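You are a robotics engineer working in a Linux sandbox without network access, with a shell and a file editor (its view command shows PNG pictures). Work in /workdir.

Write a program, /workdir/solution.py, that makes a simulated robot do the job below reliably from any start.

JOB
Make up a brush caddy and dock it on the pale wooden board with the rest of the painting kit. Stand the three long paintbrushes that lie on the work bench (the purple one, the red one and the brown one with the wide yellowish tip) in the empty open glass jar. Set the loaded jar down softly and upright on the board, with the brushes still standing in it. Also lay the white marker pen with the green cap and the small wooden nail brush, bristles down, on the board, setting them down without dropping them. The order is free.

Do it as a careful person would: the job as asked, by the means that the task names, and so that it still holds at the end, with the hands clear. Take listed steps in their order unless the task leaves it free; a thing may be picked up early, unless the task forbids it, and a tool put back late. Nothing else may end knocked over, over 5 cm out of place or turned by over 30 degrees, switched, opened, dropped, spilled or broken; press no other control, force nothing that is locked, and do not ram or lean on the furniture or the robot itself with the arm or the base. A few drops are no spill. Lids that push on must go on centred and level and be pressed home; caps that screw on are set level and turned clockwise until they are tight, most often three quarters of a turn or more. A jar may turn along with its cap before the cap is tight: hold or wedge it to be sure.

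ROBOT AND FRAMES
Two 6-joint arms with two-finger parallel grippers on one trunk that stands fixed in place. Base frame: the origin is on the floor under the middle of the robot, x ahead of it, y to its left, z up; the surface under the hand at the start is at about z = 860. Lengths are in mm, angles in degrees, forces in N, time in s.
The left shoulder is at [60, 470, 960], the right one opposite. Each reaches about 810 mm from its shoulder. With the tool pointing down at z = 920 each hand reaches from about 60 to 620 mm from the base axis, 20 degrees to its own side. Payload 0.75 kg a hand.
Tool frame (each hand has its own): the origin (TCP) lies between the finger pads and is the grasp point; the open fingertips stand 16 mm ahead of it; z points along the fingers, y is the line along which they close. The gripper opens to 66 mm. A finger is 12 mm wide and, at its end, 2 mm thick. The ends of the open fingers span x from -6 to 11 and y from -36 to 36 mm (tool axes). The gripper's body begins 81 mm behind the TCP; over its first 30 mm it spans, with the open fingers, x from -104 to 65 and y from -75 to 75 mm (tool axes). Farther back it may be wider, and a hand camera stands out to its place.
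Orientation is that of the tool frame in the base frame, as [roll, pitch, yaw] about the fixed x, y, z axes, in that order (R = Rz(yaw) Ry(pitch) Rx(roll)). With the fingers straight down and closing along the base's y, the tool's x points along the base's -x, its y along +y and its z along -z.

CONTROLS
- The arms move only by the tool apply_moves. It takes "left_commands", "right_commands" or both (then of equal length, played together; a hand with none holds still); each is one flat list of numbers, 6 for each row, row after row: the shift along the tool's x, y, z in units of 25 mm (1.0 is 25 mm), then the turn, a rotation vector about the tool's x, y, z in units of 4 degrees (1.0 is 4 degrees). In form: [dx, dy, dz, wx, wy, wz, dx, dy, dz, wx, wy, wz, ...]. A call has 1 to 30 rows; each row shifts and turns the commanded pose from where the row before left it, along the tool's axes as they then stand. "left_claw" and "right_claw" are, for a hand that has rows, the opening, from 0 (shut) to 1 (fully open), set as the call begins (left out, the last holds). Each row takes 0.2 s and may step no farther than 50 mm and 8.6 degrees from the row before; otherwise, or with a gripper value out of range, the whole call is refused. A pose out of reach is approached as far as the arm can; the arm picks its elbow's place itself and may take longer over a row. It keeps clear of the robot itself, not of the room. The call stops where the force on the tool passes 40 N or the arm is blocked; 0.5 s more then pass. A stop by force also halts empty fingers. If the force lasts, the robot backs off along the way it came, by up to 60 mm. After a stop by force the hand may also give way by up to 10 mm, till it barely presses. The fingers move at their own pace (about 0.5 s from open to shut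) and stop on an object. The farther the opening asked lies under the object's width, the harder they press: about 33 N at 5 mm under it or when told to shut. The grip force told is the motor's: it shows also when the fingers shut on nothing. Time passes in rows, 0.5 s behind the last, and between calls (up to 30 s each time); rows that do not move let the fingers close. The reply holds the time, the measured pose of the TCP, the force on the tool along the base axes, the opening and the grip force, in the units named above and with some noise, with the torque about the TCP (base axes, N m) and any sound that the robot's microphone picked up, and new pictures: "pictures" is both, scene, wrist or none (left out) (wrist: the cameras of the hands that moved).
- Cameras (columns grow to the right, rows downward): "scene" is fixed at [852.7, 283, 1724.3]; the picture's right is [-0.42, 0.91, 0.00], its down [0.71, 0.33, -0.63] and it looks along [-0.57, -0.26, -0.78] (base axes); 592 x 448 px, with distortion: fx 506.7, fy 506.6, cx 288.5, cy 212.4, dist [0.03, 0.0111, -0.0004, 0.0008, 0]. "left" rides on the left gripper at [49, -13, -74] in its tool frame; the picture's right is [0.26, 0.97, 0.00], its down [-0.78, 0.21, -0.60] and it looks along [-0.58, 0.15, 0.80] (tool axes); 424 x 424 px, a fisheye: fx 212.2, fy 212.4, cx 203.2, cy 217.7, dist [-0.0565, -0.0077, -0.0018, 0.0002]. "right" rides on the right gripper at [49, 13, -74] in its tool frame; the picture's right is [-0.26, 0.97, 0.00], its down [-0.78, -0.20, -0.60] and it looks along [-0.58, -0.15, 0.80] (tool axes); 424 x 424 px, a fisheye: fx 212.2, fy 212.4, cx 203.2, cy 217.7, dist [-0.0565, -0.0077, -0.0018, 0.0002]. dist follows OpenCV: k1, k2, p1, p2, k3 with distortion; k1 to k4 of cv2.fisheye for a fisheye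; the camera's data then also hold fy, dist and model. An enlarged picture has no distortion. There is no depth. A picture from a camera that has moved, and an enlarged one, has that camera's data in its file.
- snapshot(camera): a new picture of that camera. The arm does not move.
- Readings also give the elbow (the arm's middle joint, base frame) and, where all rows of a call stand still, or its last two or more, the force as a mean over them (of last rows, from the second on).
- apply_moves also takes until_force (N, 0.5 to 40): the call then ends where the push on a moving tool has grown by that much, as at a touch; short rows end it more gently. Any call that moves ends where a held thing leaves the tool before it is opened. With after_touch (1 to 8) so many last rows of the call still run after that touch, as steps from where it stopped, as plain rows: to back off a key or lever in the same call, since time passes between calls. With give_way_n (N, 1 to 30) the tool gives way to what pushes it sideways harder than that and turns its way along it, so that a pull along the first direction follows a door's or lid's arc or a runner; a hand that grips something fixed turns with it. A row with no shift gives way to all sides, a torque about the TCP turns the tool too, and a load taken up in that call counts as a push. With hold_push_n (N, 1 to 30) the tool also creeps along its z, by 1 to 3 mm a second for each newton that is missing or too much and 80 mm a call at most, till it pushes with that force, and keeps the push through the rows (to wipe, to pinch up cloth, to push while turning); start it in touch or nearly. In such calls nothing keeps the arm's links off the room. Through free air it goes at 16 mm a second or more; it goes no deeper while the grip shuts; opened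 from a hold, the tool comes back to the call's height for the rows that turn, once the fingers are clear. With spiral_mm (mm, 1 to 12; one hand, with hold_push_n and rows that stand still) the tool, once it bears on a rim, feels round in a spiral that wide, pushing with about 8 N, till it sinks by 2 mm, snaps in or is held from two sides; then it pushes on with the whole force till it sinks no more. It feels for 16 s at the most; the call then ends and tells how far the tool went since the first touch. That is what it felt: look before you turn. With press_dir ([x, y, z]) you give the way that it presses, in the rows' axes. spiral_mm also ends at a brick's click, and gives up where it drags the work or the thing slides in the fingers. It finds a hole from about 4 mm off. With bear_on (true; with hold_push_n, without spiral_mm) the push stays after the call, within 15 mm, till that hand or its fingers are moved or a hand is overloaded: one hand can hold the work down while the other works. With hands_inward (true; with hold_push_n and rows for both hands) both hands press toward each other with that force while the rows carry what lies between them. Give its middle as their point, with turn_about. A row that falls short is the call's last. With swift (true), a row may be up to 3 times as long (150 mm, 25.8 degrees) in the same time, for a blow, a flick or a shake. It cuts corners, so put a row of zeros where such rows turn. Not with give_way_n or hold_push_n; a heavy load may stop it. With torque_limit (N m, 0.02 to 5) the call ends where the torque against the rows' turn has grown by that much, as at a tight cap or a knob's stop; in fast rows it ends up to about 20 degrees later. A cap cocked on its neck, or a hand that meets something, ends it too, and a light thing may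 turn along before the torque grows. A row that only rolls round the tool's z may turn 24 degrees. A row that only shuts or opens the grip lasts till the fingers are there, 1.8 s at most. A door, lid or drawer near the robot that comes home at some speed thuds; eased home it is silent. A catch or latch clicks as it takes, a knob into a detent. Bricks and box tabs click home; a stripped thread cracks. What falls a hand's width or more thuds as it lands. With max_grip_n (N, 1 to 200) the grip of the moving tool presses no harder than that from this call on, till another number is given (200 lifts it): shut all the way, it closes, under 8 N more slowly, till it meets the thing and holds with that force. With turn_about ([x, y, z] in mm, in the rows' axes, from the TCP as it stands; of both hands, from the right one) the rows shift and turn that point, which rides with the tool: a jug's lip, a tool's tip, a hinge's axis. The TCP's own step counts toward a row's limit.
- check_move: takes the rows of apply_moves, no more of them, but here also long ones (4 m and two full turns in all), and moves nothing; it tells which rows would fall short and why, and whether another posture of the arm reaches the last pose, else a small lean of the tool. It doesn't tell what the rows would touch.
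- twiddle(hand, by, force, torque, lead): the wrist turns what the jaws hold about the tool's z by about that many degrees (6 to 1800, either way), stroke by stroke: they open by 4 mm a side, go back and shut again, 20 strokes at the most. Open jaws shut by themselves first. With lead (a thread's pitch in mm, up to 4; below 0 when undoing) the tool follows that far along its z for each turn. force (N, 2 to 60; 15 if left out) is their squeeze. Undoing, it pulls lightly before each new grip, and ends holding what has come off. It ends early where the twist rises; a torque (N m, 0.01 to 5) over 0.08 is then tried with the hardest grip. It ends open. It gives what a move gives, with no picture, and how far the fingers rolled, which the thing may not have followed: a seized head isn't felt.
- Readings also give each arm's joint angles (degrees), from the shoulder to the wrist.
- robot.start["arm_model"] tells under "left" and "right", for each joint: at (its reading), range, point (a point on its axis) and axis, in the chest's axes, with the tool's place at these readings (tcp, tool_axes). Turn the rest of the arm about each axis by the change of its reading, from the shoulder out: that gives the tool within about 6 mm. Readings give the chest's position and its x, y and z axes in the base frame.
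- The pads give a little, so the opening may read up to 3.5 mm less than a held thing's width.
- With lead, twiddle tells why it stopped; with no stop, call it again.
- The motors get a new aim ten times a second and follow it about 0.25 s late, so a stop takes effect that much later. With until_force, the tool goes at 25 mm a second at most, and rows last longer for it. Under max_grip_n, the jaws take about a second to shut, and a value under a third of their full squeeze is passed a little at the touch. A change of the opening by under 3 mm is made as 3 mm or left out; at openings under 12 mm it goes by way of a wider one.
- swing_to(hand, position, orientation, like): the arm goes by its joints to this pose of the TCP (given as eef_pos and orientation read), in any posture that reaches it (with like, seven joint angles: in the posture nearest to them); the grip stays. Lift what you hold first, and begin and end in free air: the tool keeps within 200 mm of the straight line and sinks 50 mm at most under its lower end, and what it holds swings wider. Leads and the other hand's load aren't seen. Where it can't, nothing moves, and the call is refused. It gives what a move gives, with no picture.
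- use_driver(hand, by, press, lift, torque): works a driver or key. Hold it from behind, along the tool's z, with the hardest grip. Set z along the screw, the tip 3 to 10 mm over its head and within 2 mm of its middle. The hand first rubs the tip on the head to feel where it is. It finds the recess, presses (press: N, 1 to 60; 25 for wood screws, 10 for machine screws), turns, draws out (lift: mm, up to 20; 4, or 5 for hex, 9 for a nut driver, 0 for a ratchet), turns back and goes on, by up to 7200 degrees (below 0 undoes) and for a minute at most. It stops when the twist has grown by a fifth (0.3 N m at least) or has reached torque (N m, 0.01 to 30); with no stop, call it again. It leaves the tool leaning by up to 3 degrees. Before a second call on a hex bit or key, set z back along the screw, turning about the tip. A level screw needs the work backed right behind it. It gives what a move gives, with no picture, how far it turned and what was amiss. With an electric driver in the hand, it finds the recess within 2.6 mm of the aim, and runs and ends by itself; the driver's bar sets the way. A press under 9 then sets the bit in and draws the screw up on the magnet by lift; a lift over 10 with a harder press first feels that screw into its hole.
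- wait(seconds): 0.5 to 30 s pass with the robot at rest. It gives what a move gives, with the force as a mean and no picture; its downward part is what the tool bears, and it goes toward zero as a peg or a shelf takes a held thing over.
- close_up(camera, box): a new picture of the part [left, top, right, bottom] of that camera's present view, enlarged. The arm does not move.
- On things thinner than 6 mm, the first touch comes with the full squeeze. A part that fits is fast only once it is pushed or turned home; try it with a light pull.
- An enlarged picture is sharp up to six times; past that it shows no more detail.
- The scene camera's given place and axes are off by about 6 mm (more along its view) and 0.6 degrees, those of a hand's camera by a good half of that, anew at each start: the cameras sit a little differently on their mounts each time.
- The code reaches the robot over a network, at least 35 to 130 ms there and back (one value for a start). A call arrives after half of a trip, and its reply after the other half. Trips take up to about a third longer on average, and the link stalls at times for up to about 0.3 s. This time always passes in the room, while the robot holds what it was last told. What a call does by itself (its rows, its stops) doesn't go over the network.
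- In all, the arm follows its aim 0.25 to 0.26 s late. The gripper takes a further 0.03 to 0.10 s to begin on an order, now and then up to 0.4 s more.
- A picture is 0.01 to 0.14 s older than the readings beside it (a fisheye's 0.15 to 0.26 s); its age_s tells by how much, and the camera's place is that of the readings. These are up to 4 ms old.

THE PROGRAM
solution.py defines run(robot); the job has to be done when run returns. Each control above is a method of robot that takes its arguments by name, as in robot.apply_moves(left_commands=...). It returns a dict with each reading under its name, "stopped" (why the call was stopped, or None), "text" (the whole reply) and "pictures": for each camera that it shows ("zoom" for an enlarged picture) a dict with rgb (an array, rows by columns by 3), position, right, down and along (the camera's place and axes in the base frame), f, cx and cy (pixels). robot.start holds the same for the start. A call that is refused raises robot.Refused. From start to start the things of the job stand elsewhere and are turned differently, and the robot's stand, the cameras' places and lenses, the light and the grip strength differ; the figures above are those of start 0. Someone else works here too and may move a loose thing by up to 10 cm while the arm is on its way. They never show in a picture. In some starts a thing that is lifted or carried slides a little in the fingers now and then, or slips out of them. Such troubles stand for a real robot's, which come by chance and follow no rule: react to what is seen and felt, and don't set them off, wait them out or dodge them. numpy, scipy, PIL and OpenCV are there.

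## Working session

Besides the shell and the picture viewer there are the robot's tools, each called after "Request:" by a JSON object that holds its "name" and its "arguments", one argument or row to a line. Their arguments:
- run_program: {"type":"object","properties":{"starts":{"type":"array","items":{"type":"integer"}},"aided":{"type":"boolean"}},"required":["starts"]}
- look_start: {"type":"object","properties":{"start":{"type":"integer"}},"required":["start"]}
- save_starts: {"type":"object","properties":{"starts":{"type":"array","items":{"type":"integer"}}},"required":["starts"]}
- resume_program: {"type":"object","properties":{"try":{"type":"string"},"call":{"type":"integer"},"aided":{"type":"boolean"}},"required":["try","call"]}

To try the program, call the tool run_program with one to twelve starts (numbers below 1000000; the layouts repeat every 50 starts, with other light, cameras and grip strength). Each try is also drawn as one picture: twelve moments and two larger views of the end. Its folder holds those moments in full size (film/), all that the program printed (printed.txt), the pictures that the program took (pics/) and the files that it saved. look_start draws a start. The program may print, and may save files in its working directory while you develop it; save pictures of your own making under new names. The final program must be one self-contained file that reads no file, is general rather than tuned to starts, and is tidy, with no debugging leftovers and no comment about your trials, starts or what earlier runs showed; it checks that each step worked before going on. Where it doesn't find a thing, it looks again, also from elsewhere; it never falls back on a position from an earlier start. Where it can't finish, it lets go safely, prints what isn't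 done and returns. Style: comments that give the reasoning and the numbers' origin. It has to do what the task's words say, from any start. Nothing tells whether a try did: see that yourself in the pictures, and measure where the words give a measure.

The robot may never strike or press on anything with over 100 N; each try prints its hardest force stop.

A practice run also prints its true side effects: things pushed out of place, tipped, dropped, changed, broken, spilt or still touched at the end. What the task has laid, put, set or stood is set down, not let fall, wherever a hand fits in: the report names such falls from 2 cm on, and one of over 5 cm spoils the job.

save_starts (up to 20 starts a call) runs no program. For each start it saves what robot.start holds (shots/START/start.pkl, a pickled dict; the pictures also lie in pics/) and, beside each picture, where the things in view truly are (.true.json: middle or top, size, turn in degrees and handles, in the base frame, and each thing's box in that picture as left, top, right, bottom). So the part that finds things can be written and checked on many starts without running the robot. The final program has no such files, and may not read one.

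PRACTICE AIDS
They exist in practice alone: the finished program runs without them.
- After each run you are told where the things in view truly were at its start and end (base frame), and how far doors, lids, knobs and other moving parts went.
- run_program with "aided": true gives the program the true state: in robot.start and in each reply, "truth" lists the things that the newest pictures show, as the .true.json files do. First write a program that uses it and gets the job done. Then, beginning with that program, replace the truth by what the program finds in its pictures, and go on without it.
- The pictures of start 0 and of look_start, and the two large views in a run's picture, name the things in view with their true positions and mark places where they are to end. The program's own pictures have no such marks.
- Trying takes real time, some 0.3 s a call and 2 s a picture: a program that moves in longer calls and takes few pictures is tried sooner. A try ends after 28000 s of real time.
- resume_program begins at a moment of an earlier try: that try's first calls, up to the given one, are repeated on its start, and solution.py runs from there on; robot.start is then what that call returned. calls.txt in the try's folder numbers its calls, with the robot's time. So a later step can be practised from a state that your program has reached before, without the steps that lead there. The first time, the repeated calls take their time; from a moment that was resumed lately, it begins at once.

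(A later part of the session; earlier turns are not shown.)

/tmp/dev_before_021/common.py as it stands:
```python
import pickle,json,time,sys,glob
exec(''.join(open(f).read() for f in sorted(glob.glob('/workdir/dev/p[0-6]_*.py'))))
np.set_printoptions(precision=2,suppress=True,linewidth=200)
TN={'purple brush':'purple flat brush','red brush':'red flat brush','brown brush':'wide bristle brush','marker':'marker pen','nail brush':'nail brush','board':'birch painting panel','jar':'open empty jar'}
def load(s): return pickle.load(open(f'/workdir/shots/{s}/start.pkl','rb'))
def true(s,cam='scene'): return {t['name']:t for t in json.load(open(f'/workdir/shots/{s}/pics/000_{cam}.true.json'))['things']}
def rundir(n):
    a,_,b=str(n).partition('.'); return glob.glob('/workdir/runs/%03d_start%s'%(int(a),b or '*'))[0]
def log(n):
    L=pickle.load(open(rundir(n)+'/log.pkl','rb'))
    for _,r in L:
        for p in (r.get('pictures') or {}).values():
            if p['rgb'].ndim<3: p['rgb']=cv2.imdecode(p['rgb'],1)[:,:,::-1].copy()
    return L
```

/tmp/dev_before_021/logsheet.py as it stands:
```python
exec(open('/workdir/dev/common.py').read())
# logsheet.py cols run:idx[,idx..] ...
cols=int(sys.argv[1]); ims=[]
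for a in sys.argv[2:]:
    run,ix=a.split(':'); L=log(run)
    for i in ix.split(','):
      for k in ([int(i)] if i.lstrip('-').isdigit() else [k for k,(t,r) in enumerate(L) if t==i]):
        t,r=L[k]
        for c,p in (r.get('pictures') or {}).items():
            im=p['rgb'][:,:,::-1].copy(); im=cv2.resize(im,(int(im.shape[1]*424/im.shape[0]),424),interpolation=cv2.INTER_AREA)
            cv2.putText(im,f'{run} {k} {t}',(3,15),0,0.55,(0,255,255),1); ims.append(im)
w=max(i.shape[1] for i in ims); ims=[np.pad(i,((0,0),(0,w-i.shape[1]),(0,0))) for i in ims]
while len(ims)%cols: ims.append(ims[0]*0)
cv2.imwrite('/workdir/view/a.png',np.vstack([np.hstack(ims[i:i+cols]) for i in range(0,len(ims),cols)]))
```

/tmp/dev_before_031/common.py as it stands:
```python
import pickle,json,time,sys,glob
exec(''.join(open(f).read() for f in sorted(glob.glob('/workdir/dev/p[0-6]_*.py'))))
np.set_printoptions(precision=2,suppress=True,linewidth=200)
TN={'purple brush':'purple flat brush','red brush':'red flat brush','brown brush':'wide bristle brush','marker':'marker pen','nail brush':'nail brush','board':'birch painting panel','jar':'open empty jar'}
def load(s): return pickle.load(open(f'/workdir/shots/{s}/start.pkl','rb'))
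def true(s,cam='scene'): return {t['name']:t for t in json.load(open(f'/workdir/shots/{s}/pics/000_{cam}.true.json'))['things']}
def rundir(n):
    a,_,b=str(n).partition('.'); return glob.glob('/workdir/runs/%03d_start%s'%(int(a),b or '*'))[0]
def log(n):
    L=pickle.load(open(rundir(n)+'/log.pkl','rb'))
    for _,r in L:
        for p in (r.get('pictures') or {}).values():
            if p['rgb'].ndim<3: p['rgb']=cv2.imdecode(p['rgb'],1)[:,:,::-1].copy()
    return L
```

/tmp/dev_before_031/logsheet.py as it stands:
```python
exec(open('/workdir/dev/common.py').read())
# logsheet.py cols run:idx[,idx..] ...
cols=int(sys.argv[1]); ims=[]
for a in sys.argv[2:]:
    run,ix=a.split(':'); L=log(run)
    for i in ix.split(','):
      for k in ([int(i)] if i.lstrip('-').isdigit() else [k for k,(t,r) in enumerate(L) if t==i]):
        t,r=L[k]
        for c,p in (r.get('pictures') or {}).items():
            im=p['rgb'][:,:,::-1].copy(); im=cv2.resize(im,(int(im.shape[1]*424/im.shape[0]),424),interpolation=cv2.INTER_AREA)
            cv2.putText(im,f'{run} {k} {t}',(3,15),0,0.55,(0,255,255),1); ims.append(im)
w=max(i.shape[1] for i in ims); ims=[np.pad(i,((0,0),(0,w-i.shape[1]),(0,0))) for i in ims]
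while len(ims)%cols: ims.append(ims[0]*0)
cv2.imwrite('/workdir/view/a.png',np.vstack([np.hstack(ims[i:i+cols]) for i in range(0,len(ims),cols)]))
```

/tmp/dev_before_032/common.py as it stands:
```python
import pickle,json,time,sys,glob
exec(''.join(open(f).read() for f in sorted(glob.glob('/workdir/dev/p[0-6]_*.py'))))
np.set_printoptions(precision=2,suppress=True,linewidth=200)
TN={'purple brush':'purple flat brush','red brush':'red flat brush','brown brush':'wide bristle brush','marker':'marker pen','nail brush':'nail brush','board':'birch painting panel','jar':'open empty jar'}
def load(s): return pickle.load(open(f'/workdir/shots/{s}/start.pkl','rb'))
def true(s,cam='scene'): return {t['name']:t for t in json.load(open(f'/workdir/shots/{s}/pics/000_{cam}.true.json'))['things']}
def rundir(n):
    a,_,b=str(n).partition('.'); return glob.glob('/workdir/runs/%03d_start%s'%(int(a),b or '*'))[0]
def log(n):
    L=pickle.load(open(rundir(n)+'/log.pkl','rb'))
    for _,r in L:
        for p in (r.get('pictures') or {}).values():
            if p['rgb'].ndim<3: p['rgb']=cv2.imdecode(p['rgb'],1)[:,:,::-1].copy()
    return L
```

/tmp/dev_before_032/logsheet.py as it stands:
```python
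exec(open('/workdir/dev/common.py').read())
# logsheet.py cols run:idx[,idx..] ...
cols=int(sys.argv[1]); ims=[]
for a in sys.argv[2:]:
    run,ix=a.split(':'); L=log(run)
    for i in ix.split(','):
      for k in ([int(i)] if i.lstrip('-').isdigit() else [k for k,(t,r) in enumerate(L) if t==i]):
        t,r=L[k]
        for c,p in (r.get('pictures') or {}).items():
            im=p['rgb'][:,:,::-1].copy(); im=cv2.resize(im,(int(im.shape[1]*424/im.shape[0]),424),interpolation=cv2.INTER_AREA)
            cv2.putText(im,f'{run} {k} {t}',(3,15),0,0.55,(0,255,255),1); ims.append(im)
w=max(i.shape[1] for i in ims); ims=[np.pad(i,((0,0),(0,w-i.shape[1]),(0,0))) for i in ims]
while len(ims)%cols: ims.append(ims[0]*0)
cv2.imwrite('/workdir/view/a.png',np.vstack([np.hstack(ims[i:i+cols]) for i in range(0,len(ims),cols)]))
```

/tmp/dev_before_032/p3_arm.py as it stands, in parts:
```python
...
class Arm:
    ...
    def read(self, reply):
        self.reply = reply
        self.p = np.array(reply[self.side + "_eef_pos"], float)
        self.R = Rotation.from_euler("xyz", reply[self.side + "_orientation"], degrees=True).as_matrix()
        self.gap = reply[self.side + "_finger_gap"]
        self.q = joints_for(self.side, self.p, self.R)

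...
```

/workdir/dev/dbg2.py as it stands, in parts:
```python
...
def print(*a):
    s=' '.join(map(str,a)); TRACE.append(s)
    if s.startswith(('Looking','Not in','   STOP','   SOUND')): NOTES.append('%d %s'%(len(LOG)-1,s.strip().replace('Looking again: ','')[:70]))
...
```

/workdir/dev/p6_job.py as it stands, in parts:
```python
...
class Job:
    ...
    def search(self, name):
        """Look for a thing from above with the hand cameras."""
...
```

Request:
{"name": "run_program", "arguments": {
  "starts": [63,278,301,312,323,334,355,366,377,388],
  "aided": true
}}

```text
start 63: the program ran to its end; ended at 386 s after 233 calls; force stops 0; side effects: none; picture: runs/033_start63/film.png
truly, at the start (base frame, mm): purple flat brush middle [590.0, 203.0, 865.0], turned 5.0 degrees; open empty jar middle [552.0, 59.0, 903.0], turned -39.0 degrees; red flat brush middle [425.0, 397.0, 865.0], turned 155.0 degrees; wide bristle brush middle [495.0, -194.0, 865.0], turned -74.0 degrees; birch painting panel middle [421.0, 34.0, 869.0], turned 94.0 degrees; marker pen middle [308.0, 286.0, 869.0], turned 88.0 degrees; nail brush middle [384.0, -244.0, 877.0], turned 22.0 degrees; pestle middle [407.0, 779.0, 954.0], turned -34.0 degrees; mortar middle [436.0, 760.0, 905.0], turned -60.0 degrees; weighing dish middle [450.0, 590.0, 875.0], turned -90.0 degrees; porcelain muller middle [585.0, 610.0, 911.0], turned -90.0 degrees
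truly, at the end (base frame, mm): purple flat brush middle [448.0, -10.0, 978.0], turned -11.0 degrees; open empty jar middle [437.0, -5.0, 921.0], turned -34.0 degrees; red flat brush middle [457.0, -9.0, 967.0], turned -12.0 degrees; wide bristle brush middle [455.0, -18.0, 971.0], turned -13.0 degrees; birch painting panel middle [417.0, 35.0, 869.0], turned 94.0 degrees; marker pen middle [376.0, 35.0, 887.0], turned 91.0 degrees; nail brush middle [433.0, 80.0, 895.0], turned -127.0 degrees; recipe card middle [380.0, -730.0, 860.0], its own corners [[338.0, -669.0, 860.0], [346.0, -796.0, 860.0], [422.0, -791.0, 860.0], [413.0, -664.0, 860.0]], 100% lying open; batch stamp middle [530.0, -670.0, 899.0], turned -90.0 degrees
truly, parts that move: right hot plate heat dial turns from 210 (shut) to 0 (open) degrees: 210 at the start, 210 to 210 on the way, 210 at the end
OK calls 234 cpu 54 inset [11, 3, 14] apart [10, 18, 12] | 215 regrip 54

start 278: the program ran to its end; ended at 316 s after 191 calls; force stops 0; side effects: none; picture: runs/033_start278/film.png
truly, at the start (base frame, mm): purple flat brush middle [329.0, 196.0, 865.0], turned 84.0 degrees; open empty jar middle [485.0, 3.0, 903.0], turned 174.0 degrees; red flat brush middle [399.0, 176.0, 865.0], turned 90.0 degrees; wide bristle brush middle [398.0, -298.0, 865.0], turned 106.0 degrees; birch painting panel middle [303.0, -50.0, 869.0], turned -99.0 degrees; marker pen middle [285.0, 218.0, 869.0], turned 89.0 degrees; nail brush middle [282.0, -381.0, 877.0], turned 105.0 degrees; red-stained jar lid middle [597.0, -87.0, 865.0], turned 90.0 degrees; red pigment jar middle [632.0, -183.0, 917.0], turned -90.0 degrees; pigment spoon middle [600.0, 175.0, 867.0], turned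 5.0 degrees; navy jar lid middle [634.0, 31.0, 865.0], turned -90.0 degrees
truly, at the end (base frame, mm): purple flat brush middle [353.0, -15.0, 972.0], turned -7.0 degrees; open empty jar middle [329.0, -11.0, 921.0], turned 174.0 degrees; red flat brush middle [350.0, -5.0, 968.0], turned -2.0 degrees; wide bristle brush middle [338.0, -13.0, 976.0], turned 18.0 degrees; birch painting panel middle [302.0, -50.0, 869.0], turned -99.0 degrees; marker pen middle [260.0, -39.0, 887.0], turned 83.0 degrees; nail brush middle [316.0, -92.0, 895.0], turned -57.0 degrees; pestle middle [357.0, 679.0, 954.0], turned -34.0 degrees; mortar middle [386.0, 660.0, 905.0], turned -60.0 degrees; weighing dish middle [400.0, 490.0, 875.0], turned -90.0 degrees; porcelain muller middle [535.0, 510.0, 911.0], turned -90.0 degrees
truly, parts that move: right hot plate heat dial turns from 210 (shut) to 0 (open) degrees: 210 at the start, 210 to 210 on the way, 210 at the end
OK calls 192 cpu 44 inset [10, 4, 11] apart [12, 21, 9] |

start 301: the program ran to its end; ended at 333 s after 197 calls; force stops 0; side effects: none; picture: runs/033_start301/film.png
truly, at the start (base frame, mm): purple flat brush middle [452.0, 245.0, 865.0], turned 85.0 degrees; open empty jar middle [540.0, -60.0, 903.0], turned -56.0 degrees; red flat brush middle [382.0, 264.0, 865.0], turned 86.0 degrees; wide bristle brush middle [463.0, -273.0, 865.0], turned 92.0 degrees; birch painting panel middle [378.0, 19.0, 869.0], turned 0.0 degrees; marker pen middle [332.0, 220.0, 869.0], turned -82.0 degrees; nail brush middle [341.0, -208.0, 877.0], turned -148.0 degrees
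truly, at the end (base frame, mm): purple flat brush middle [420.0, -16.0, 975.0], turned -56.0 degrees; open empty jar middle [419.0, 7.0, 921.0], turned -36.0 degrees; red flat brush middle [436.0, 20.0, 971.0], turned -6.0 degrees; wide bristle brush middle [440.0, 7.0, 970.0], turned 9.0 degrees; birch painting panel middle [378.0, 24.0, 869.0], turned 0.0 degrees; marker pen middle [379.0, 64.0, 887.0], turned -3.0 degrees; nail brush middle [329.0, 5.0, 895.0], turned -142.0 degrees; pestle middle [407.0, 729.0, 954.0], turned -34.0 degrees; weighing dish middle [450.0, 540.0, 875.0], turned -90.0 degrees; mortar middle [436.0, 710.0, 905.0], turned -60.0 degrees; recipe card middle [380.0, -780.0, 860.0], its own corners [[338.0, -719.0, 860.0], [346.0, -846.0, 860.0], [422.0, -841.0, 860.0], [413.0, -714.0, 860.0]], 100% lying open; batch stamp middle [530.0, -720.0, 899.0], turned -90.0 degrees
OK calls 198 cpu 43 inset [12, -2, 15] apart [13, 13, 15] |

start 312: the program ran to its end; ended at 321 s after 192 calls; force stops 0; side effects: none; picture: runs/033_start312/film.png
truly, at the start (base frame, mm): purple flat brush middle [473.0, 258.0, 865.0], turned -90.0 degrees; open empty jar middle [502.0, 77.0, 903.0], turned -171.0 degrees; red flat brush middle [365.0, 315.0, 865.0], turned 75.0 degrees; wide bristle brush middle [476.0, -179.0, 865.0], turned 91.0 degrees; birch painting panel middle [359.0, -13.0, 869.0], turned -85.0 degrees; marker pen middle [291.0, 263.0, 869.0], turned -94.0 degrees; nail brush middle [355.0, -179.0, 877.0], turned 157.0 degrees; red-stained jar lid middle [597.0, -38.0, 865.0], turned 90.0 degrees; red pigment jar middle [632.0, -133.0, 917.0], turned -90.0 degrees; weighing dish middle [400.0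, 540.0, 875.0], turned -90.0 degrees
truly, at the end (base frame, mm): purple flat brush middle [405.0, 33.0, 973.0], turned -16.0 degrees; open empty jar middle [381.0, 34.0, 921.0], turned -171.0 degrees; red flat brush middle [399.0, 25.0, 967.0], turned -21.0 degrees; wide bristle brush middle [392.0, 24.0, 976.0], turned 12.0 degrees; birch painting panel middle [357.0, -13.0, 869.0], turned -85.0 degrees; marker pen middle [311.0, -15.0, 887.0], turned -88.0 degrees; nail brush middle [374.0, -45.0, 895.0], turned -45.0 degrees; weighing dish middle [400.0, 540.0, 875.0], turned -90.0 degrees; batch stamp middle [480.0, -720.0, 899.0], turned -90.0 degrees; porcelain muller middle [535.0, 560.0, 911.0], turned -90.0 degrees
OK calls 193 cpu 44 inset [6, 11, 3] apart [12, 29, 13] |

start 323: the program ran to its end; ended at 310 s after 186 calls; force stops 0; side effects: none; picture: runs/033_start323/film.png
truly, at the start (base frame, mm): purple flat brush middle [412.0, 310.0, 865.0], turned -80.0 degrees; open empty jar middle [417.0, -44.0, 903.0], turned -106.0 degrees; red flat brush middle [308.0, 248.0, 865.0], turned 68.0 degrees; wide bristle brush middle [410.0, -304.0, 865.0], turned 90.0 degrees; birch painting panel middle [262.0, -6.0, 869.0], turned -68.0 degrees; marker pen middle [218.0, 184.0, 869.0], turned -93.0 degrees; nail brush middle [352.0, -304.0, 877.0], turned -92.0 degrees; red pigment jar middle [582.0, -133.0, 917.0], turned -90.0 degrees; red-stained jar lid middle [547.0, -37.0, 865.0], turned 90.0 degrees; navy jar lid middle [584.0, 81.0, 865.0], turned -90.0 degrees; lilac tissue middle [549.0, -253.0, 860.0], its own corners [[527.0, -176.0, 860.0], [476.0, -284.0, 860.0], [571.0, -329.0, 860.0], [622.0,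 -221.0, 860.0]], 100% lying open; pigment spoon middle [550.0, 225.0, 867.0], turned 5.0 degrees; white tissue middle [547.0, -274.0, 861.0], its own corners [[518.0, -200.0, 861.0], [477.0, -312.0, 860.0], [575.0, -348.0, 860.0], [616.0, -236.0, 862.0]], 100% lying open; pencil middle [571.0, -192.0, 863.0], turned 157.0 degrees; violet pigment jar middle [620.0, -58.0, 917.0], turned -90.0 degrees
truly, at the end (base frame, mm): purple flat brush middle [310.0, -37.0, 978.0], turned 0.0 degrees; open empty jar middle [297.0, -42.0, 921.0], turned -103.0 degrees; red flat brush middle [316.0, -32.0, 968.0], turned -1.0 degrees; wide bristle brush middle [318.0, -43.0, 970.0], turned 1.0 degrees; birch painting panel middle [265.0, -5.0, 869.0], turned -68.0 degrees; marker pen middle [225.0, -24.0, 887.0], turned 111.0 degrees; nail brush middle [255.0, 43.0, 895.0], turned -109.0 degrees; weighing dish middle [350.0, 540.0, 875.0], turned -90.0 degrees; recipe card middle [280.0, -780.0, 860.0], its own corners [[238.0, -719.0, 860.0], [247.0, -846.0, 860.0], [322.0, -841.0, 860.0], [313.0, -714.0, 860.0]], 100% lying open; batch stamp middle [430.0, -720.0, 899.0], turned -90.0 degrees
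truly, parts that move: right hot plate heat dial turns from 210 (shut) to 0 (open) degrees: 210 at the start, 210 to 210 on the way, 210 at the end
OK calls 187 cpu 44 inset [10, 0, 10] apart [2, 17, 25] | 169 regrip 54

start 334: the program ran to its end; ended at 348 s after 210 calls; force stops 0; side effects: none; picture: runs/033_start334/film.png
truly, at the start (base frame, mm): purple flat brush middle [418.0, 302.0, 865.0], turned 94.0 degrees; open empty jar middle [447.0, 91.0, 903.0], turned 109.0 degrees; red flat brush middle [331.0, 271.0, 865.0], turned -83.0 degrees; wide bristle brush middle [402.0, -42.0, 865.0], turned -159.0 degrees; birch painting panel middle [276.0, 94.0, 869.0], turned 0.0 degrees; marker pen middle [271.0, 300.0, 869.0], turned -79.0 degrees; nail brush middle [344.0, -167.0, 877.0], turned 62.0 degrees; batch stamp middle [430.0, -670.0, 899.0], turned -90.0 degrees; pigment spoon middle [550.0, 275.0, 867.0], turned 5.0 degrees; recipe card middle [280.0, -730.0, 860.0], its own corners [[238.0, -669.0, 860.0], [247.0, -796.0, 860.0], [322.0, -791.0, 860.0], [313.0, -664.0, 860.0]], 100% lying open; granite grinding slab middle [565.0, 435.0, 870.0], turned -87.0 degrees; weighing dish middle [350.0, 590.0, 875.0], turned -90.0 degrees; navy jar lid middle [584.0, 131.0, 865.0], turned -90.0 degrees; porcelain muller middle [485.0, 610.0, 911.0], turned -90.0 degrees; sponge middle [580.0, -670.0, 876.0]; red-stained jar lid middle [547.0, 13.0, 865.0], turned 90.0 degrees
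truly, at the end (base frame, mm): purple flat brush middle [342.0, 74.0, 972.0], turned 4.0 degrees; open empty jar middle [318.0, 73.0, 921.0], turned 108.0 degrees; red flat brush middle [336.0, 84.0, 968.0], turned 10.0 degrees; wide bristle brush middle [339.0, 64.0, 974.0], turned 17.0 degrees; birch painting panel middle [276.0, 94.0, 869.0], turned 0.0 degrees; marker pen middle [278.0, 138.0, 887.0], turned -2.0 degrees; nail brush middle [233.0, 86.0, 895.0], turned 40.0 degrees; weighing dish middle [350.0, 590.0, 875.0], turned -90.0 degrees; pestle middle [307.0, 779.0, 954.0], turned -34.0 degrees; recipe card middle [280.0, -730.0, 860.0], its own corners [[238.0, -669.0, 860.0], [247.0, -796.0, 860.0], [322.0, -791.0, 860.0], [313.0, -664.0, 860.0]], 100% lying open; mortar middle [336.0, 760.0, 905.0], turned -60.0 degrees; batch stamp middle [430.0, -670.0, 899.0], turned -90.0 degrees; porcelain muller middle [485.0, 610.0, 911.0], turned -90.0 degrees; ink pad middle [330.0, -900.0, 868.0], turned -90.0 degrees
OK calls 211 cpu 43 inset [9, 4, 11] apart [5, 22, 16] | 170 tip at [ 3. -9. 24.]

start 355: the program ran to its end; ended at 339 s after 188 calls; force stops 0; side effects: none; picture: runs/033_start355/film.png
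truly, at the start (base frame, mm): purple flat brush middle [434.0, 170.0, 865.0], turned -92.0 degrees; open empty jar middle [493.0, -35.0, 903.0], turned -17.0 degrees; red flat brush middle [393.0, 224.0, 865.0], turned 86.0 degrees; wide bristle brush middle [469.0, -391.0, 865.0], turned 109.0 degrees; birch painting panel middle [319.0, -84.0, 869.0], turned -66.0 degrees; marker pen middle [259.0, 166.0, 869.0], turned 82.0 degrees; nail brush middle [287.0, -304.0, 877.0], turned 51.0 degrees; red pigment jar middle [632.0, -183.0, 917.0], turned -90.0 degrees; red-stained jar lid middle [597.0, -88.0, 865.0], turned 90.0 degrees; lilac tissue middle [599.0, -303.0, 860.0], its own corners [[577.0, -226.0, 860.0], [526.0, -335.0, 860.0], [621.0, -379.0, 860.0], [672.0, -271.0, 860.0]], 100% lying open; white tissue middle [597.0, -324.0, 861.0], its own corners [[568.0, -250.0, 861.0], [527.0, -362.0, 860.0], [625.0, -398.0, 860.0], [666.0, -286.0, 862.0]], 100% lying open; pencil middle [621.0, -242.0, 863.0], turned 157.0 degrees; violet pigment jar middle [670.0, -108.0, 917.0], turned -90.0 degrees; pigment spoon middle [600.0, 175.0, 867.0], turned 5.0 degrees
truly, at the end (base frame, mm): purple flat brush middle [383.0, -106.0, 974.0], turned -4.0 degrees; open empty jar middle [360.0, -112.0, 921.0], turned -16.0 degrees; red flat brush middle [370.0, -112.0, 972.0], turned -10.0 degrees; wide bristle brush middle [381.0, -118.0, 970.0], turned -9.0 degrees; birch painting panel middle [317.0, -83.0, 869.0], turned -66.0 degrees; marker pen middle [295.0, -88.0, 887.0], turned 111.0 degrees; nail brush middle [321.0, -37.0, 895.0], turned 73.0 degrees; weighing dish middle [400.0, 490.0, 875.0], turned -90.0 degrees; recipe card middle [330.0, -830.0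, 860.0], its own corners [[288.0, -769.0, 860.0], [296.0, -896.0, 860.0], [372.0, -891.0, 860.0], [363.0, -764.0, 860.0]], 100% lying open; batch stamp middle [480.0, -770.0, 899.0], turned -90.0 degrees
OK calls 189 cpu 56 inset [17, 2, 4] apart [-5, 8, 12] | ~21 marker pen [ 52 -40   0]; 21 the marker is not where it was; ~22 marker pen [ 4 -7  1]; 149 touch marker foot 875

start 366: the program ran to its end; ended at 329 s after 192 calls; force stops 0; side effects: none; picture: runs/033_start366/film.png
truly, at the start (base frame, mm): purple flat brush middle [465.0, 391.0, 865.0], turned -85.0 degrees; open empty jar middle [474.0, 17.0, 903.0], turned 165.0 degrees; red flat brush middle [348.0, 323.0, 865.0], turned -63.0 degrees; wide bristle brush middle [356.0, -148.0, 865.0], turned 0.0 degrees; birch painting panel middle [297.0, 55.0, 869.0], turned 100.0 degrees; marker pen middle [269.0, 347.0, 869.0], turned 89.0 degrees; nail brush middle [299.0, -199.0, 877.0], turned 179.0 degrees; batch stamp middle [480.0, -670.0, 899.0], turned -90.0 degrees; recipe card middle [330.0, -730.0, 860.0], its own corners [[288.0, -669.0, 860.0], [297.0, -796.0, 860.0], [372.0, -791.0, 860.0], [363.0, -664.0, 860.0]], 100% lying open; pigment spoon middle [600.0, 275.0, 867.0], turned 5.0 degrees; navy jar lid middle [634.0, 131.0, 865.0], turned -90.0 degrees; red-stained jar lid middle [597.0, 13.0, 865.0], turned 90.0 degrees
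truly, at the end (base frame, mm): purple flat brush middle [286.0, 106.0, 974.0], turned 5.0 degrees; open empty jar middle [265.0, 95.0, 921.0], turned 164.0 degrees; red flat brush middle [286.0, 96.0, 967.0], turned 3.0 degrees; wide bristle brush middle [285.0, 87.0, 971.0], turned -2.0 degrees; birch painting panel middle [292.0, 55.0, 869.0], turned 100.0 degrees; marker pen middle [342.0, 58.0, 887.0], turned 99.0 degrees; nail brush middle [293.0, 26.0, 895.0], turned -120.0 degrees; weighing dish middle [400.0, 590.0, 875.0], turned -90.0 degrees; recipe card middle [330.0, -730.0, 860.0], its own corners [[288.0, -669.0, 860.0], [297.0, -796.0, 860.0], [372.0, -791.0, 860.0], [363.0, -664.0, 860.0]], 100% lying open; mortar middle [386.0, 760.0, 905.0], turned -60.0 degrees; batch stamp middle [480.0, -670.0, 899.0], turned -90.0 degrees; porcelain muller middle [535.0, 610.0, 911.0], turned -90.0 degrees; ink pad middle [380.0, -900.0, 868.0], turned -90.0 degrees
truly, parts that move: right hot plate heat dial turns from 210 (shut) to 0 (open) degrees: 210 at the start, 210 to 210 on the way, 210 at the end
OK calls 193 cpu 46 inset [5, 18, 12] apart [4, 27, 9] | ~98 purple fla [-81  22   0]; 98 the purple brush is not where it was

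start 377: the program ran to its end; ended at 445 s after 253 calls; force stops 0; side effects: none; picture: runs/033_start377/film.png
truly, at the start (base frame, mm): purple flat brush middle [440.0, 170.0, 865.0], turned -90.0 degrees; open empty jar middle [547.0, 68.0, 903.0], turned 178.0 degrees; red flat brush middle [349.0, 207.0, 865.0], turned 70.0 degrees; wide bristle brush middle [446.0, -286.0, 865.0], turned 94.0 degrees; birch painting panel middle [368.0, -49.0, 869.0], turned -161.0 degrees; marker pen middle [277.0, 135.0, 869.0], turned 88.0 degrees; nail brush middle [304.0, -202.0, 877.0], turned 177.0 degrees; red-stained jar lid middle [597.0, -88.0, 865.0], turned 90.0 degrees; red pigment jar middle [632.0, -183.0, 917.0], turned -90.0 degrees; pigment spoon middle [600.0, 175.0, 867.0], turned 5.0 degrees
truly, at the end (base frame, mm): purple flat brush middle [443.0, -44.0, 974.0], turned -5.0 degrees; open empty jar middle [421.0, -53.0, 921.0], turned 155.0 degrees; red flat brush middle [441.0, -54.0, 967.0], turned -11.0 degrees; wide bristle brush middle [439.0, -64.0, 970.0], turned -15.0 degrees; birch painting panel middle [368.0, -49.0, 869.0], turned -161.0 degrees; marker pen middle [355.0, -9.0, 887.0], turned -158.0 degrees; nail brush middle [344.0, -81.0, 895.0], turned 62.0 degrees; weighing dish middle [400.0, 490.0, 875.0], turned -90.0 degrees; recipe card middle [330.0, -830.0, 860.0], its own corners [[288.0, -769.0, 860.0], [296.0, -896.0, 860.0], [372.0, -891.0, 860.0], [363.0, -764.0, 860.0]], 100% lying open; porcelain muller middle [535.0, 510.0, 911.0], turned -90.0 degrees; batch stamp middle [480.0, -770.0, 899.0], turned -90.0 degrees
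truly, parts that move: right hot plate heat dial turns from 210 (shut) to 0 (open) degrees: 210 at the start, 210 to 210 on the way, 210 at the end
OK calls 254 cpu 70 inset [10, 1, 7] apart [12, 21, 9] | 129 tip at [-5.  7.  6.]; ~137 wide brist [-52  30   0]; ~138 wide brist [-34  19   0]; 138 the brown brush is not where it was; 207 the jar does not show between the fingers; ~216 open empty [19  4  2]; 217 jar tilt 7; 217 the jar does not show between the fingers; 234 regrip 54

start 388: the program ran to its end; ended at 311 s after 182 calls; force stops 0; side effects: none; picture: runs/033_start388/film.png
truly, at the start (base frame, mm): purple flat brush middle [352.0, 211.0, 865.0], turned -88.0 degrees; open empty jar middle [404.0, -5.0, 903.0], turned 87.0 degrees; red flat brush middle [395.0, 161.0, 865.0], turned 86.0 degrees; wide bristle brush middle [371.0, -297.0, 865.0], turned -57.0 degrees; birch painting panel middle [389.0, -123.0, 869.0], turned 177.0 degrees; marker pen middle [258.0, 134.0, 869.0], turned -85.0 degrees; nail brush middle [230.0, -281.0, 877.0], turned 119.0 degrees; red-stained jar lid middle [547.0, -88.0, 865.0], turned 90.0 degrees; red pigment jar middle [582.0, -183.0, 917.0], turned -90.0 degrees; pigment spoon middle [550.0, 175.0, 867.0], turned 5.0 degrees; navy jar lid middle [584.0, 31.0, 865.0], turned -90.0 degrees; violet pigment jar middle [620.0, -108.0, 917.0], turned -90.0 degrees; pencil middle [571.0, -242.0, 863.0], turned 157.0 degrees; lilac tissue middle [549.0, -303.0, 860.0], its own corners [[527.0, -226.0, 860.0], [476.0, -335.0, 860.0], [571.0, -379.0, 860.0], [622.0, -271.0, 860.0]], 100% lying open; white tissue middle [547.0, -324.0, 861.0], its own corners [[518.0, -250.0, 861.0],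 [477.0, -362.0, 860.0], [575.0, -398.0, 860.0], [616.0, -286.0, 862.0]], 100% lying open
truly, at the end (base frame, mm): purple flat brush middle [450.0, -100.0, 978.0], turned -10.0 degrees; open empty jar middle [437.0, -100.0, 921.0], turned 87.0 degrees; red flat brush middle [457.0, -92.0, 968.0], turned -4.0 degrees; wide bristle brush middle [459.0, -104.0, 970.0], turned -6.0 degrees; birch painting panel middle [389.0, -123.0, 869.0], turned 177.0 degrees; marker pen middle [382.0, -163.0, 887.0], turned 176.0 degrees; nail brush middle [354.0, -105.0, 895.0], turned 136.0 degrees; pestle middle [307.0, 679.0, 954.0], turned -34.0 degrees; mortar middle [336.0, 660.0, 905.0], turned -60.0 degrees; weighing dish middle [350.0, 490.0, 875.0], turned -90.0 degrees; recipe card middle [280.0, -830.0, 860.0], its own corners [[238.0, -769.0, 860.0], [246.0, -896.0, 860.0], [322.0, -891.0, 860.0], [313.0, -764.0, 860.0]], 100% lying open; porcelain muller middle [485.0, 510.0, 911.0], turned -90.0 degrees; batch stamp middle [430.0, -770.0, 899.0], turned -90.0 degrees
truly, parts that move: right hot plate heat dial turns from 210 (shut) to 0 (open) degrees: 210 at the start, 210 to 210 on the way, 210 at the end
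OK calls 183 cpu 44 inset [14, 9, 6] apart [7, 24, 13] | 38 touch marker foot 878
```

```bash
cd /workdir; grep -v "^   ~.*brush by\|fit_tip\|gaug\|standing\|in_the_way\|has_fallen -> False" runs/033_start377/trace.txt | cut -c1-140 | grep -n -A14 "pick_jar" | cut -d- -f2- | tail -62; python3 - <<'E'
exec(open('/workdir/dev/common.py').read())
L=log('33.377'); ix=[i for i,(t,r) in enumerate(L) if t=='pick_jar' and r.get('pictures') and 'zoom' not in r['pictures']]; print(ix)
import os; os.system('python3 dev/logsheet.py 4 33.377:'+','.join(map(str,ix)))
E
```

```text
45 r0>
  146 hidden -> False jar
  146 fit_rim -> <jar [536.8  71.4 860. ] y0 s0.62 err [-10.2   3.4] 0> 
  146 fit_jar -> <jar [548.   46.8 857.6] y0 s0.37 err [  1.  -21.2] 0> 
  149 fit_jar -> <jar [543.1  54.3 865.6] y0 s0.37 err [ -3.9 -13.7] 0> 
  151 fit_jar -> <jar [543.1  54.3 865.6] y0 s0.36 err [ -3.9 -13.7] 0> 
  154 grip -> 54.4 z 952.0
  157 lift -> None gap 54.4
158 bring_to_board   <left jar az180 t-45 r0> 
  157 roomiest -> 11.61 <jar [410.6 -50.5 878. ] y19 s0.00 err [-136.4 -116.5] 0> 
  160 board_moved -> False 
161 set_down   <jar [410.6 -50.5 878. ] y-20 s0.00 err [-12.4   4.5] 0> [413.6 -66.7 970. ] 
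  161 fit_rim -> <jar [414.8 -53.3 902.5] y0 s0.65 err [-8.2  1.7] 0> 
  161 load_error -> [ 4.2 -2.8  0. ] 
  166 touch_down -> True z 970.3 gap 54.4 F [-1.6, 0.3, 5.8] ([423.0, -54.0, 922.0], 159.0, 1, [877.0, 966.0])
-
45 r0>
  207 hidden -> True jar
  207 fit_jar -> <jar [382.5 -64.3 902.8] y0 s0.34 err [-39.5  -9.3] 0> 
Looking again: the jar does not show between the fingers
211 survey 
55 r0>
  215 hidden -> True jar
  215 fit_jar -> <jar [433.8 -45.9 866. ] y0 s0.36 err [11.8  9.1] 0> 
   ~216 open empty jar by [19.  4.  2.] to [441.0, -51.0, 923.0] yaw 159.0 161.0 tilt 6
  217 fit_jar -> <jar [441.7 -48.  868.4] y0 s0.23 err [-1.3  2. ] 0> 
Looking again: the jar does not show between the fingers
   ~218 open empty jar by [-4. -1. -2.] to [439.0, -51.0, 921.0] yaw 159.0 159.0 tilt 0
221 survey 
  222 inspect -> <board [356. -45. 860.] y19 s0.52 err [-12.   4.] 0> 
  223 inspect -> <jar [429.5 -49.1 878. ] y0 s0.61 err [-9.5  1.9] 0> 
45 r0>
  226 hidden -> True jar
  226 fit_jar -> <jar [434.  -41.3 885.2] y0 s0.43 err [-5.   9.7] 0> 
  227 fit_jar -> <jar [436.4 -40.4 878. ] y0 s0.45 err [-2.6 10.6] 0> 
  228 fit_jar -> <jar [443.4 -44.6 874. ] y0 s0.37 err [4.4 6.4] 0> 
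   ~229 open empty jar by [ 5. -4.  0.] to [444.0, -55.0, 921.0] yaw 159.0 150.0 tilt 0
  230 grip -> 59.6 z 967.1
  234 grip -> 54.4 z 972.5
  236 lift -> None gap 54.4
237 bring_to_board   <right jar az170 t-45 r0> 
  236 roomiest -> 11.18 <jar [409.6 -50.5 878. ] y19 s0.00 err [-34.4   2.5] 0> 
  238 board_moved -> False 
239 set_down   <jar [409.6 -50.5 878. ] y0 s0.00 err [-13.4   6.5] 0> [420.8 -44.  972.5] 
  239 fit_rim -> <jar [413.1 -54.  902.8] y0 s0.59 err [-9.9  3. ] 0> 
  239 load_error -> [ 3.5 -3.5  0. ] 
[145, 147, 148, 149, 150, 151, 205, 206, 214, 216, 217, 225, 227, 228]
```

View /workdir/view/a.png

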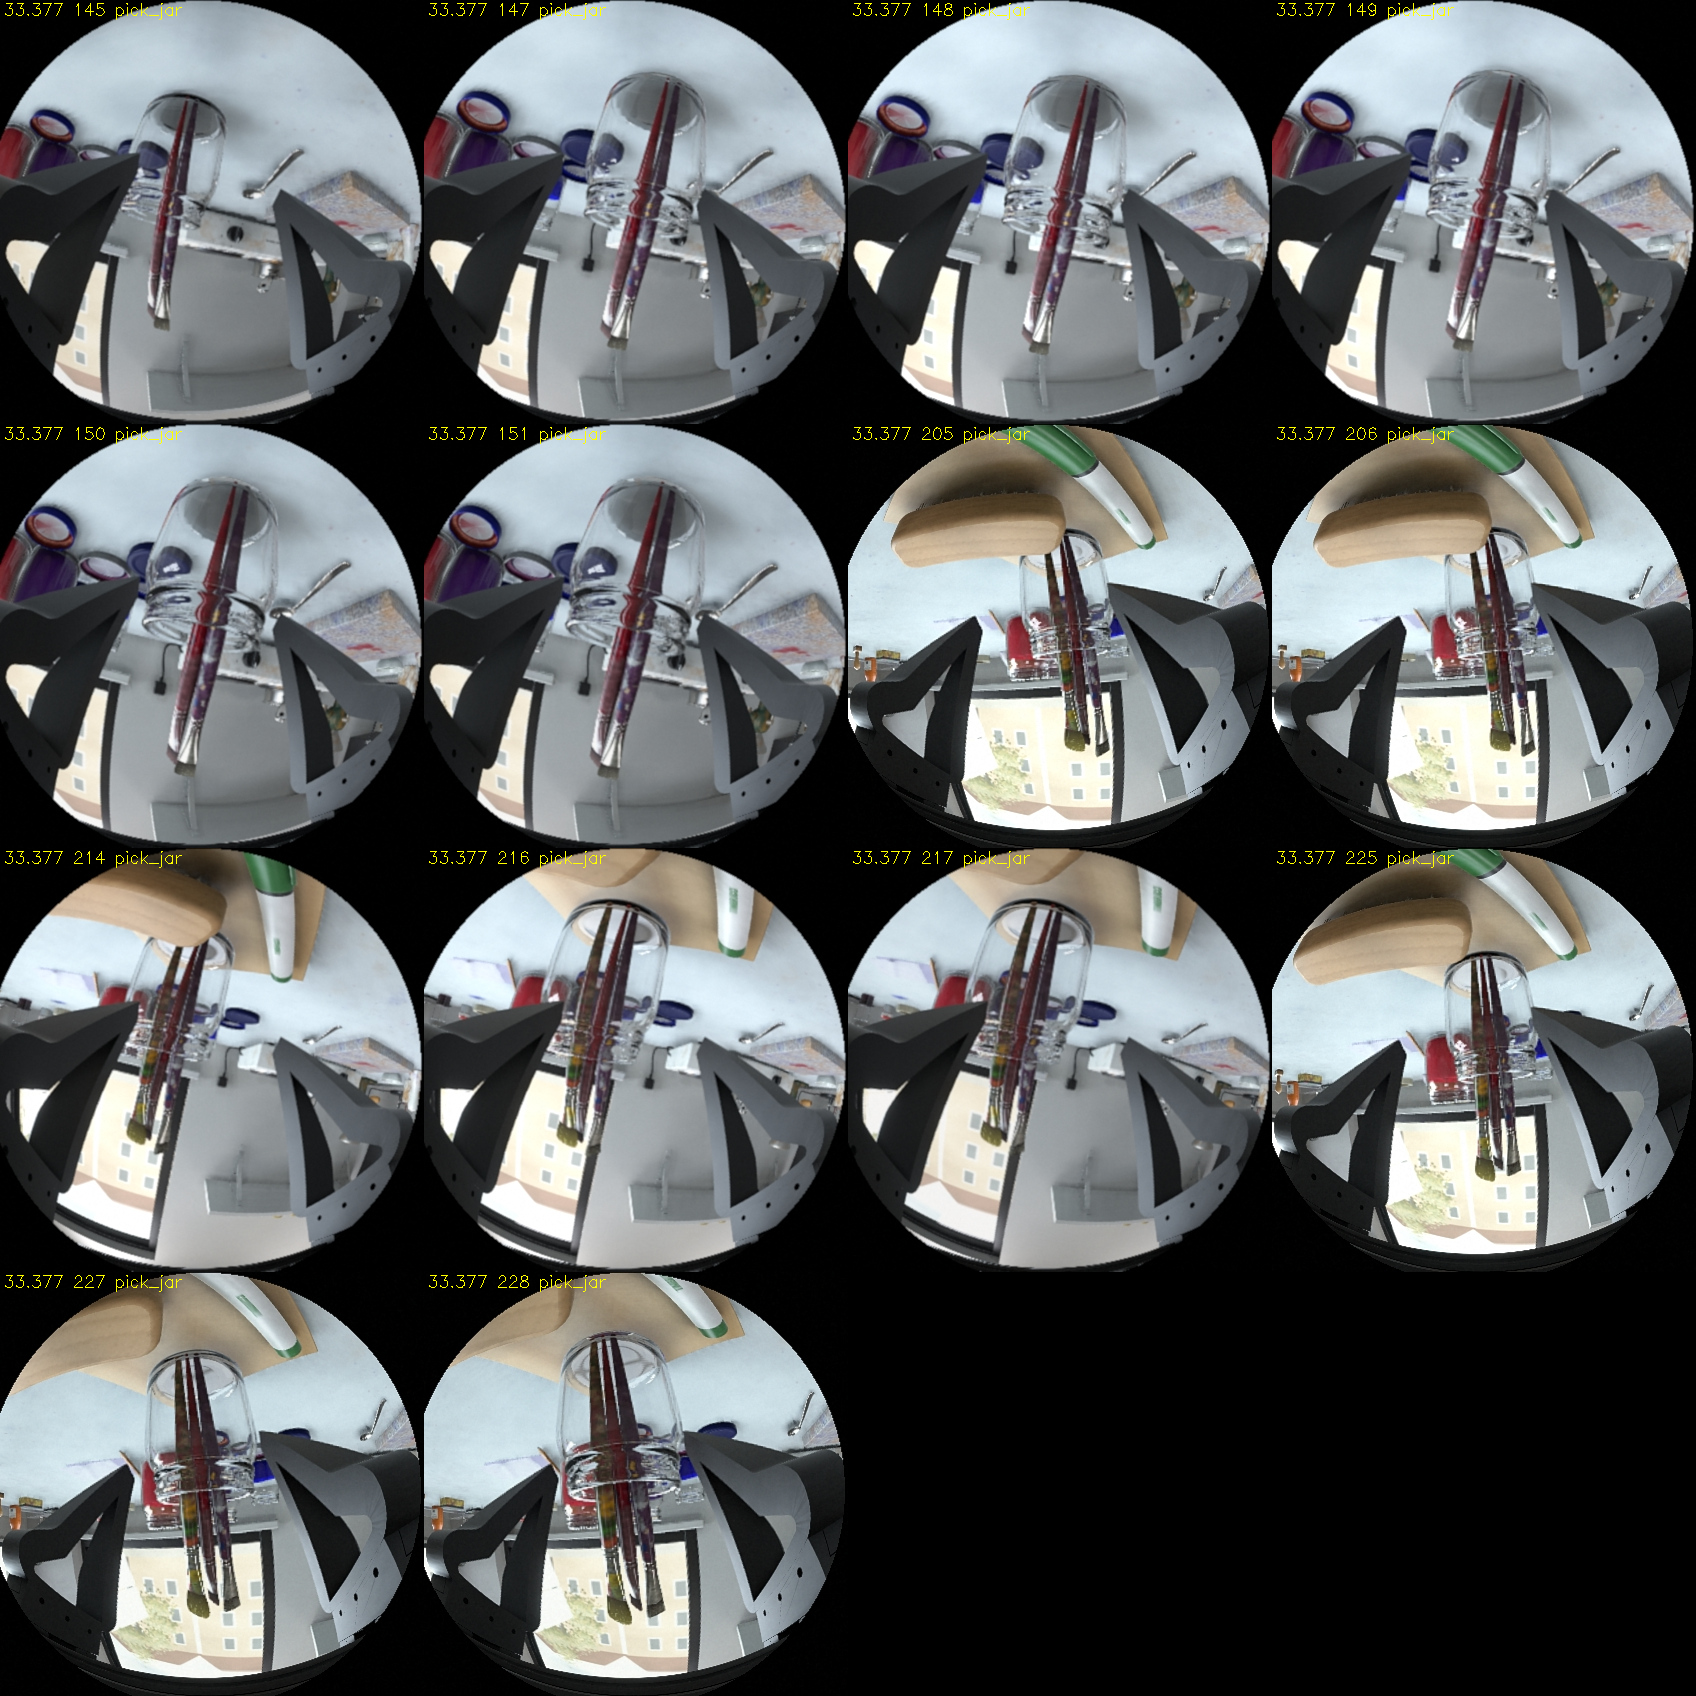

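```bash
cd /workdir; cat > /tmp/j0.py <<'E'
import glob,re,numpy as np
np.set_printoptions(precision=0,suppress=True,linewidth=200)
out={0:[],1:[]}
for d in sorted(glob.glob('/workdir/runs/02[1-9]_start*')+glob.glob('/workdir/runs/03*_start*')):
    try: T=open(d+'/trace.txt').read().split('\n')
    except: continue
    docked=0
    for i,l in enumerate(T):
        if ' pick_jar ' in l:
            fits=[];push=0;tilt=0;ok=None;g=0
            for m in T[i+1:]:
                if 'fit_jar' in m:
                    x=re.search(r's(\S+) err \[(.*?)\]',m); fits.append((float(x[1]),np.array(x[2].split(),float)))
                if '~' in m and 'open empty' in m and not g: push+=np.linalg.norm(np.array(re.search(r'by \[(.*?)\]',m)[1].split(),float)[:2]); tilt=max(tilt,int(m.split()[-1]))
                if 'grip ->' in m: g+=1
                if 'lift ->' in m: ok=1;break
                if 'Looking' in m: ok=0;break
            out[docked].append((d.split('/')[-1],l.split('<')[1],ok,g,round(push),tilt,[f[0] for f in fits],round(np.linalg.norm(fits[0][1]-fits[-1][1])) if fits else -1))
            docked|=ok
for k,v in out.items():
    print('board' if k else 'bench',len(v),'regrips',sum(x[3]>1 for x in v))
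    for x in v:
        if not x[2] or x[4]>4 or x[7]>12: print('  ',*x)
E
python3 /tmp/j0.py
```

```text
bench 72 regrips 8
   021_start23 left jar az170 t-45 r0> 1 2 7 0 [0.47, 0.41, 0.39] 4
   021_start24 right jar az170 t-45 r0> 1 2 5 0 [0.51, 0.44, 0.39] 2
   023_start356 left jar az190 t-45 r0> 1 2 13 0 [0.45, 0.32, 0.37] 16
   030_start63 left jar az110 t-45 r0> 0 0 0 0 [] -1
   030_start63 left jar az110 t-45 r0> 0 0 0 0 [] -1
   030_start63 left jar az110 t-45 r0> 0 0 0 0 [] -1
   030_start63 left jar az110 t-45 r0> 0 0 0 0 [] -1
   030_start63 left jar az110 t-45 r0> 0 0 0 0 [] -1
   030_start63 left jar az110 t-45 r0> 0 0 0 0 [] -1
   032_start107 left jar az160 t-45 r0> 1 1 21 0 [0.49, 0.35, 0.36] 10
board 20 regrips 4
   031_start86 left jar az190 t-45 r0> 0 0 0 0 [0.25, 0.21] 3
   031_start86 right jar az200 t-55 r0> 1 1 16 5 [0.35, 0.26, 0.36] 12
   033_start377 right jar az170 t-45 r0> 0 0 0 0 [0.34] 0
   033_start377 left jar az170 t-55 r0> 0 0 19 6 [0.36, 0.23] 15
   033_start377 right jar az170 t-45 r0> 1 2 6 0 [0.43, 0.45, 0.37] 10
```

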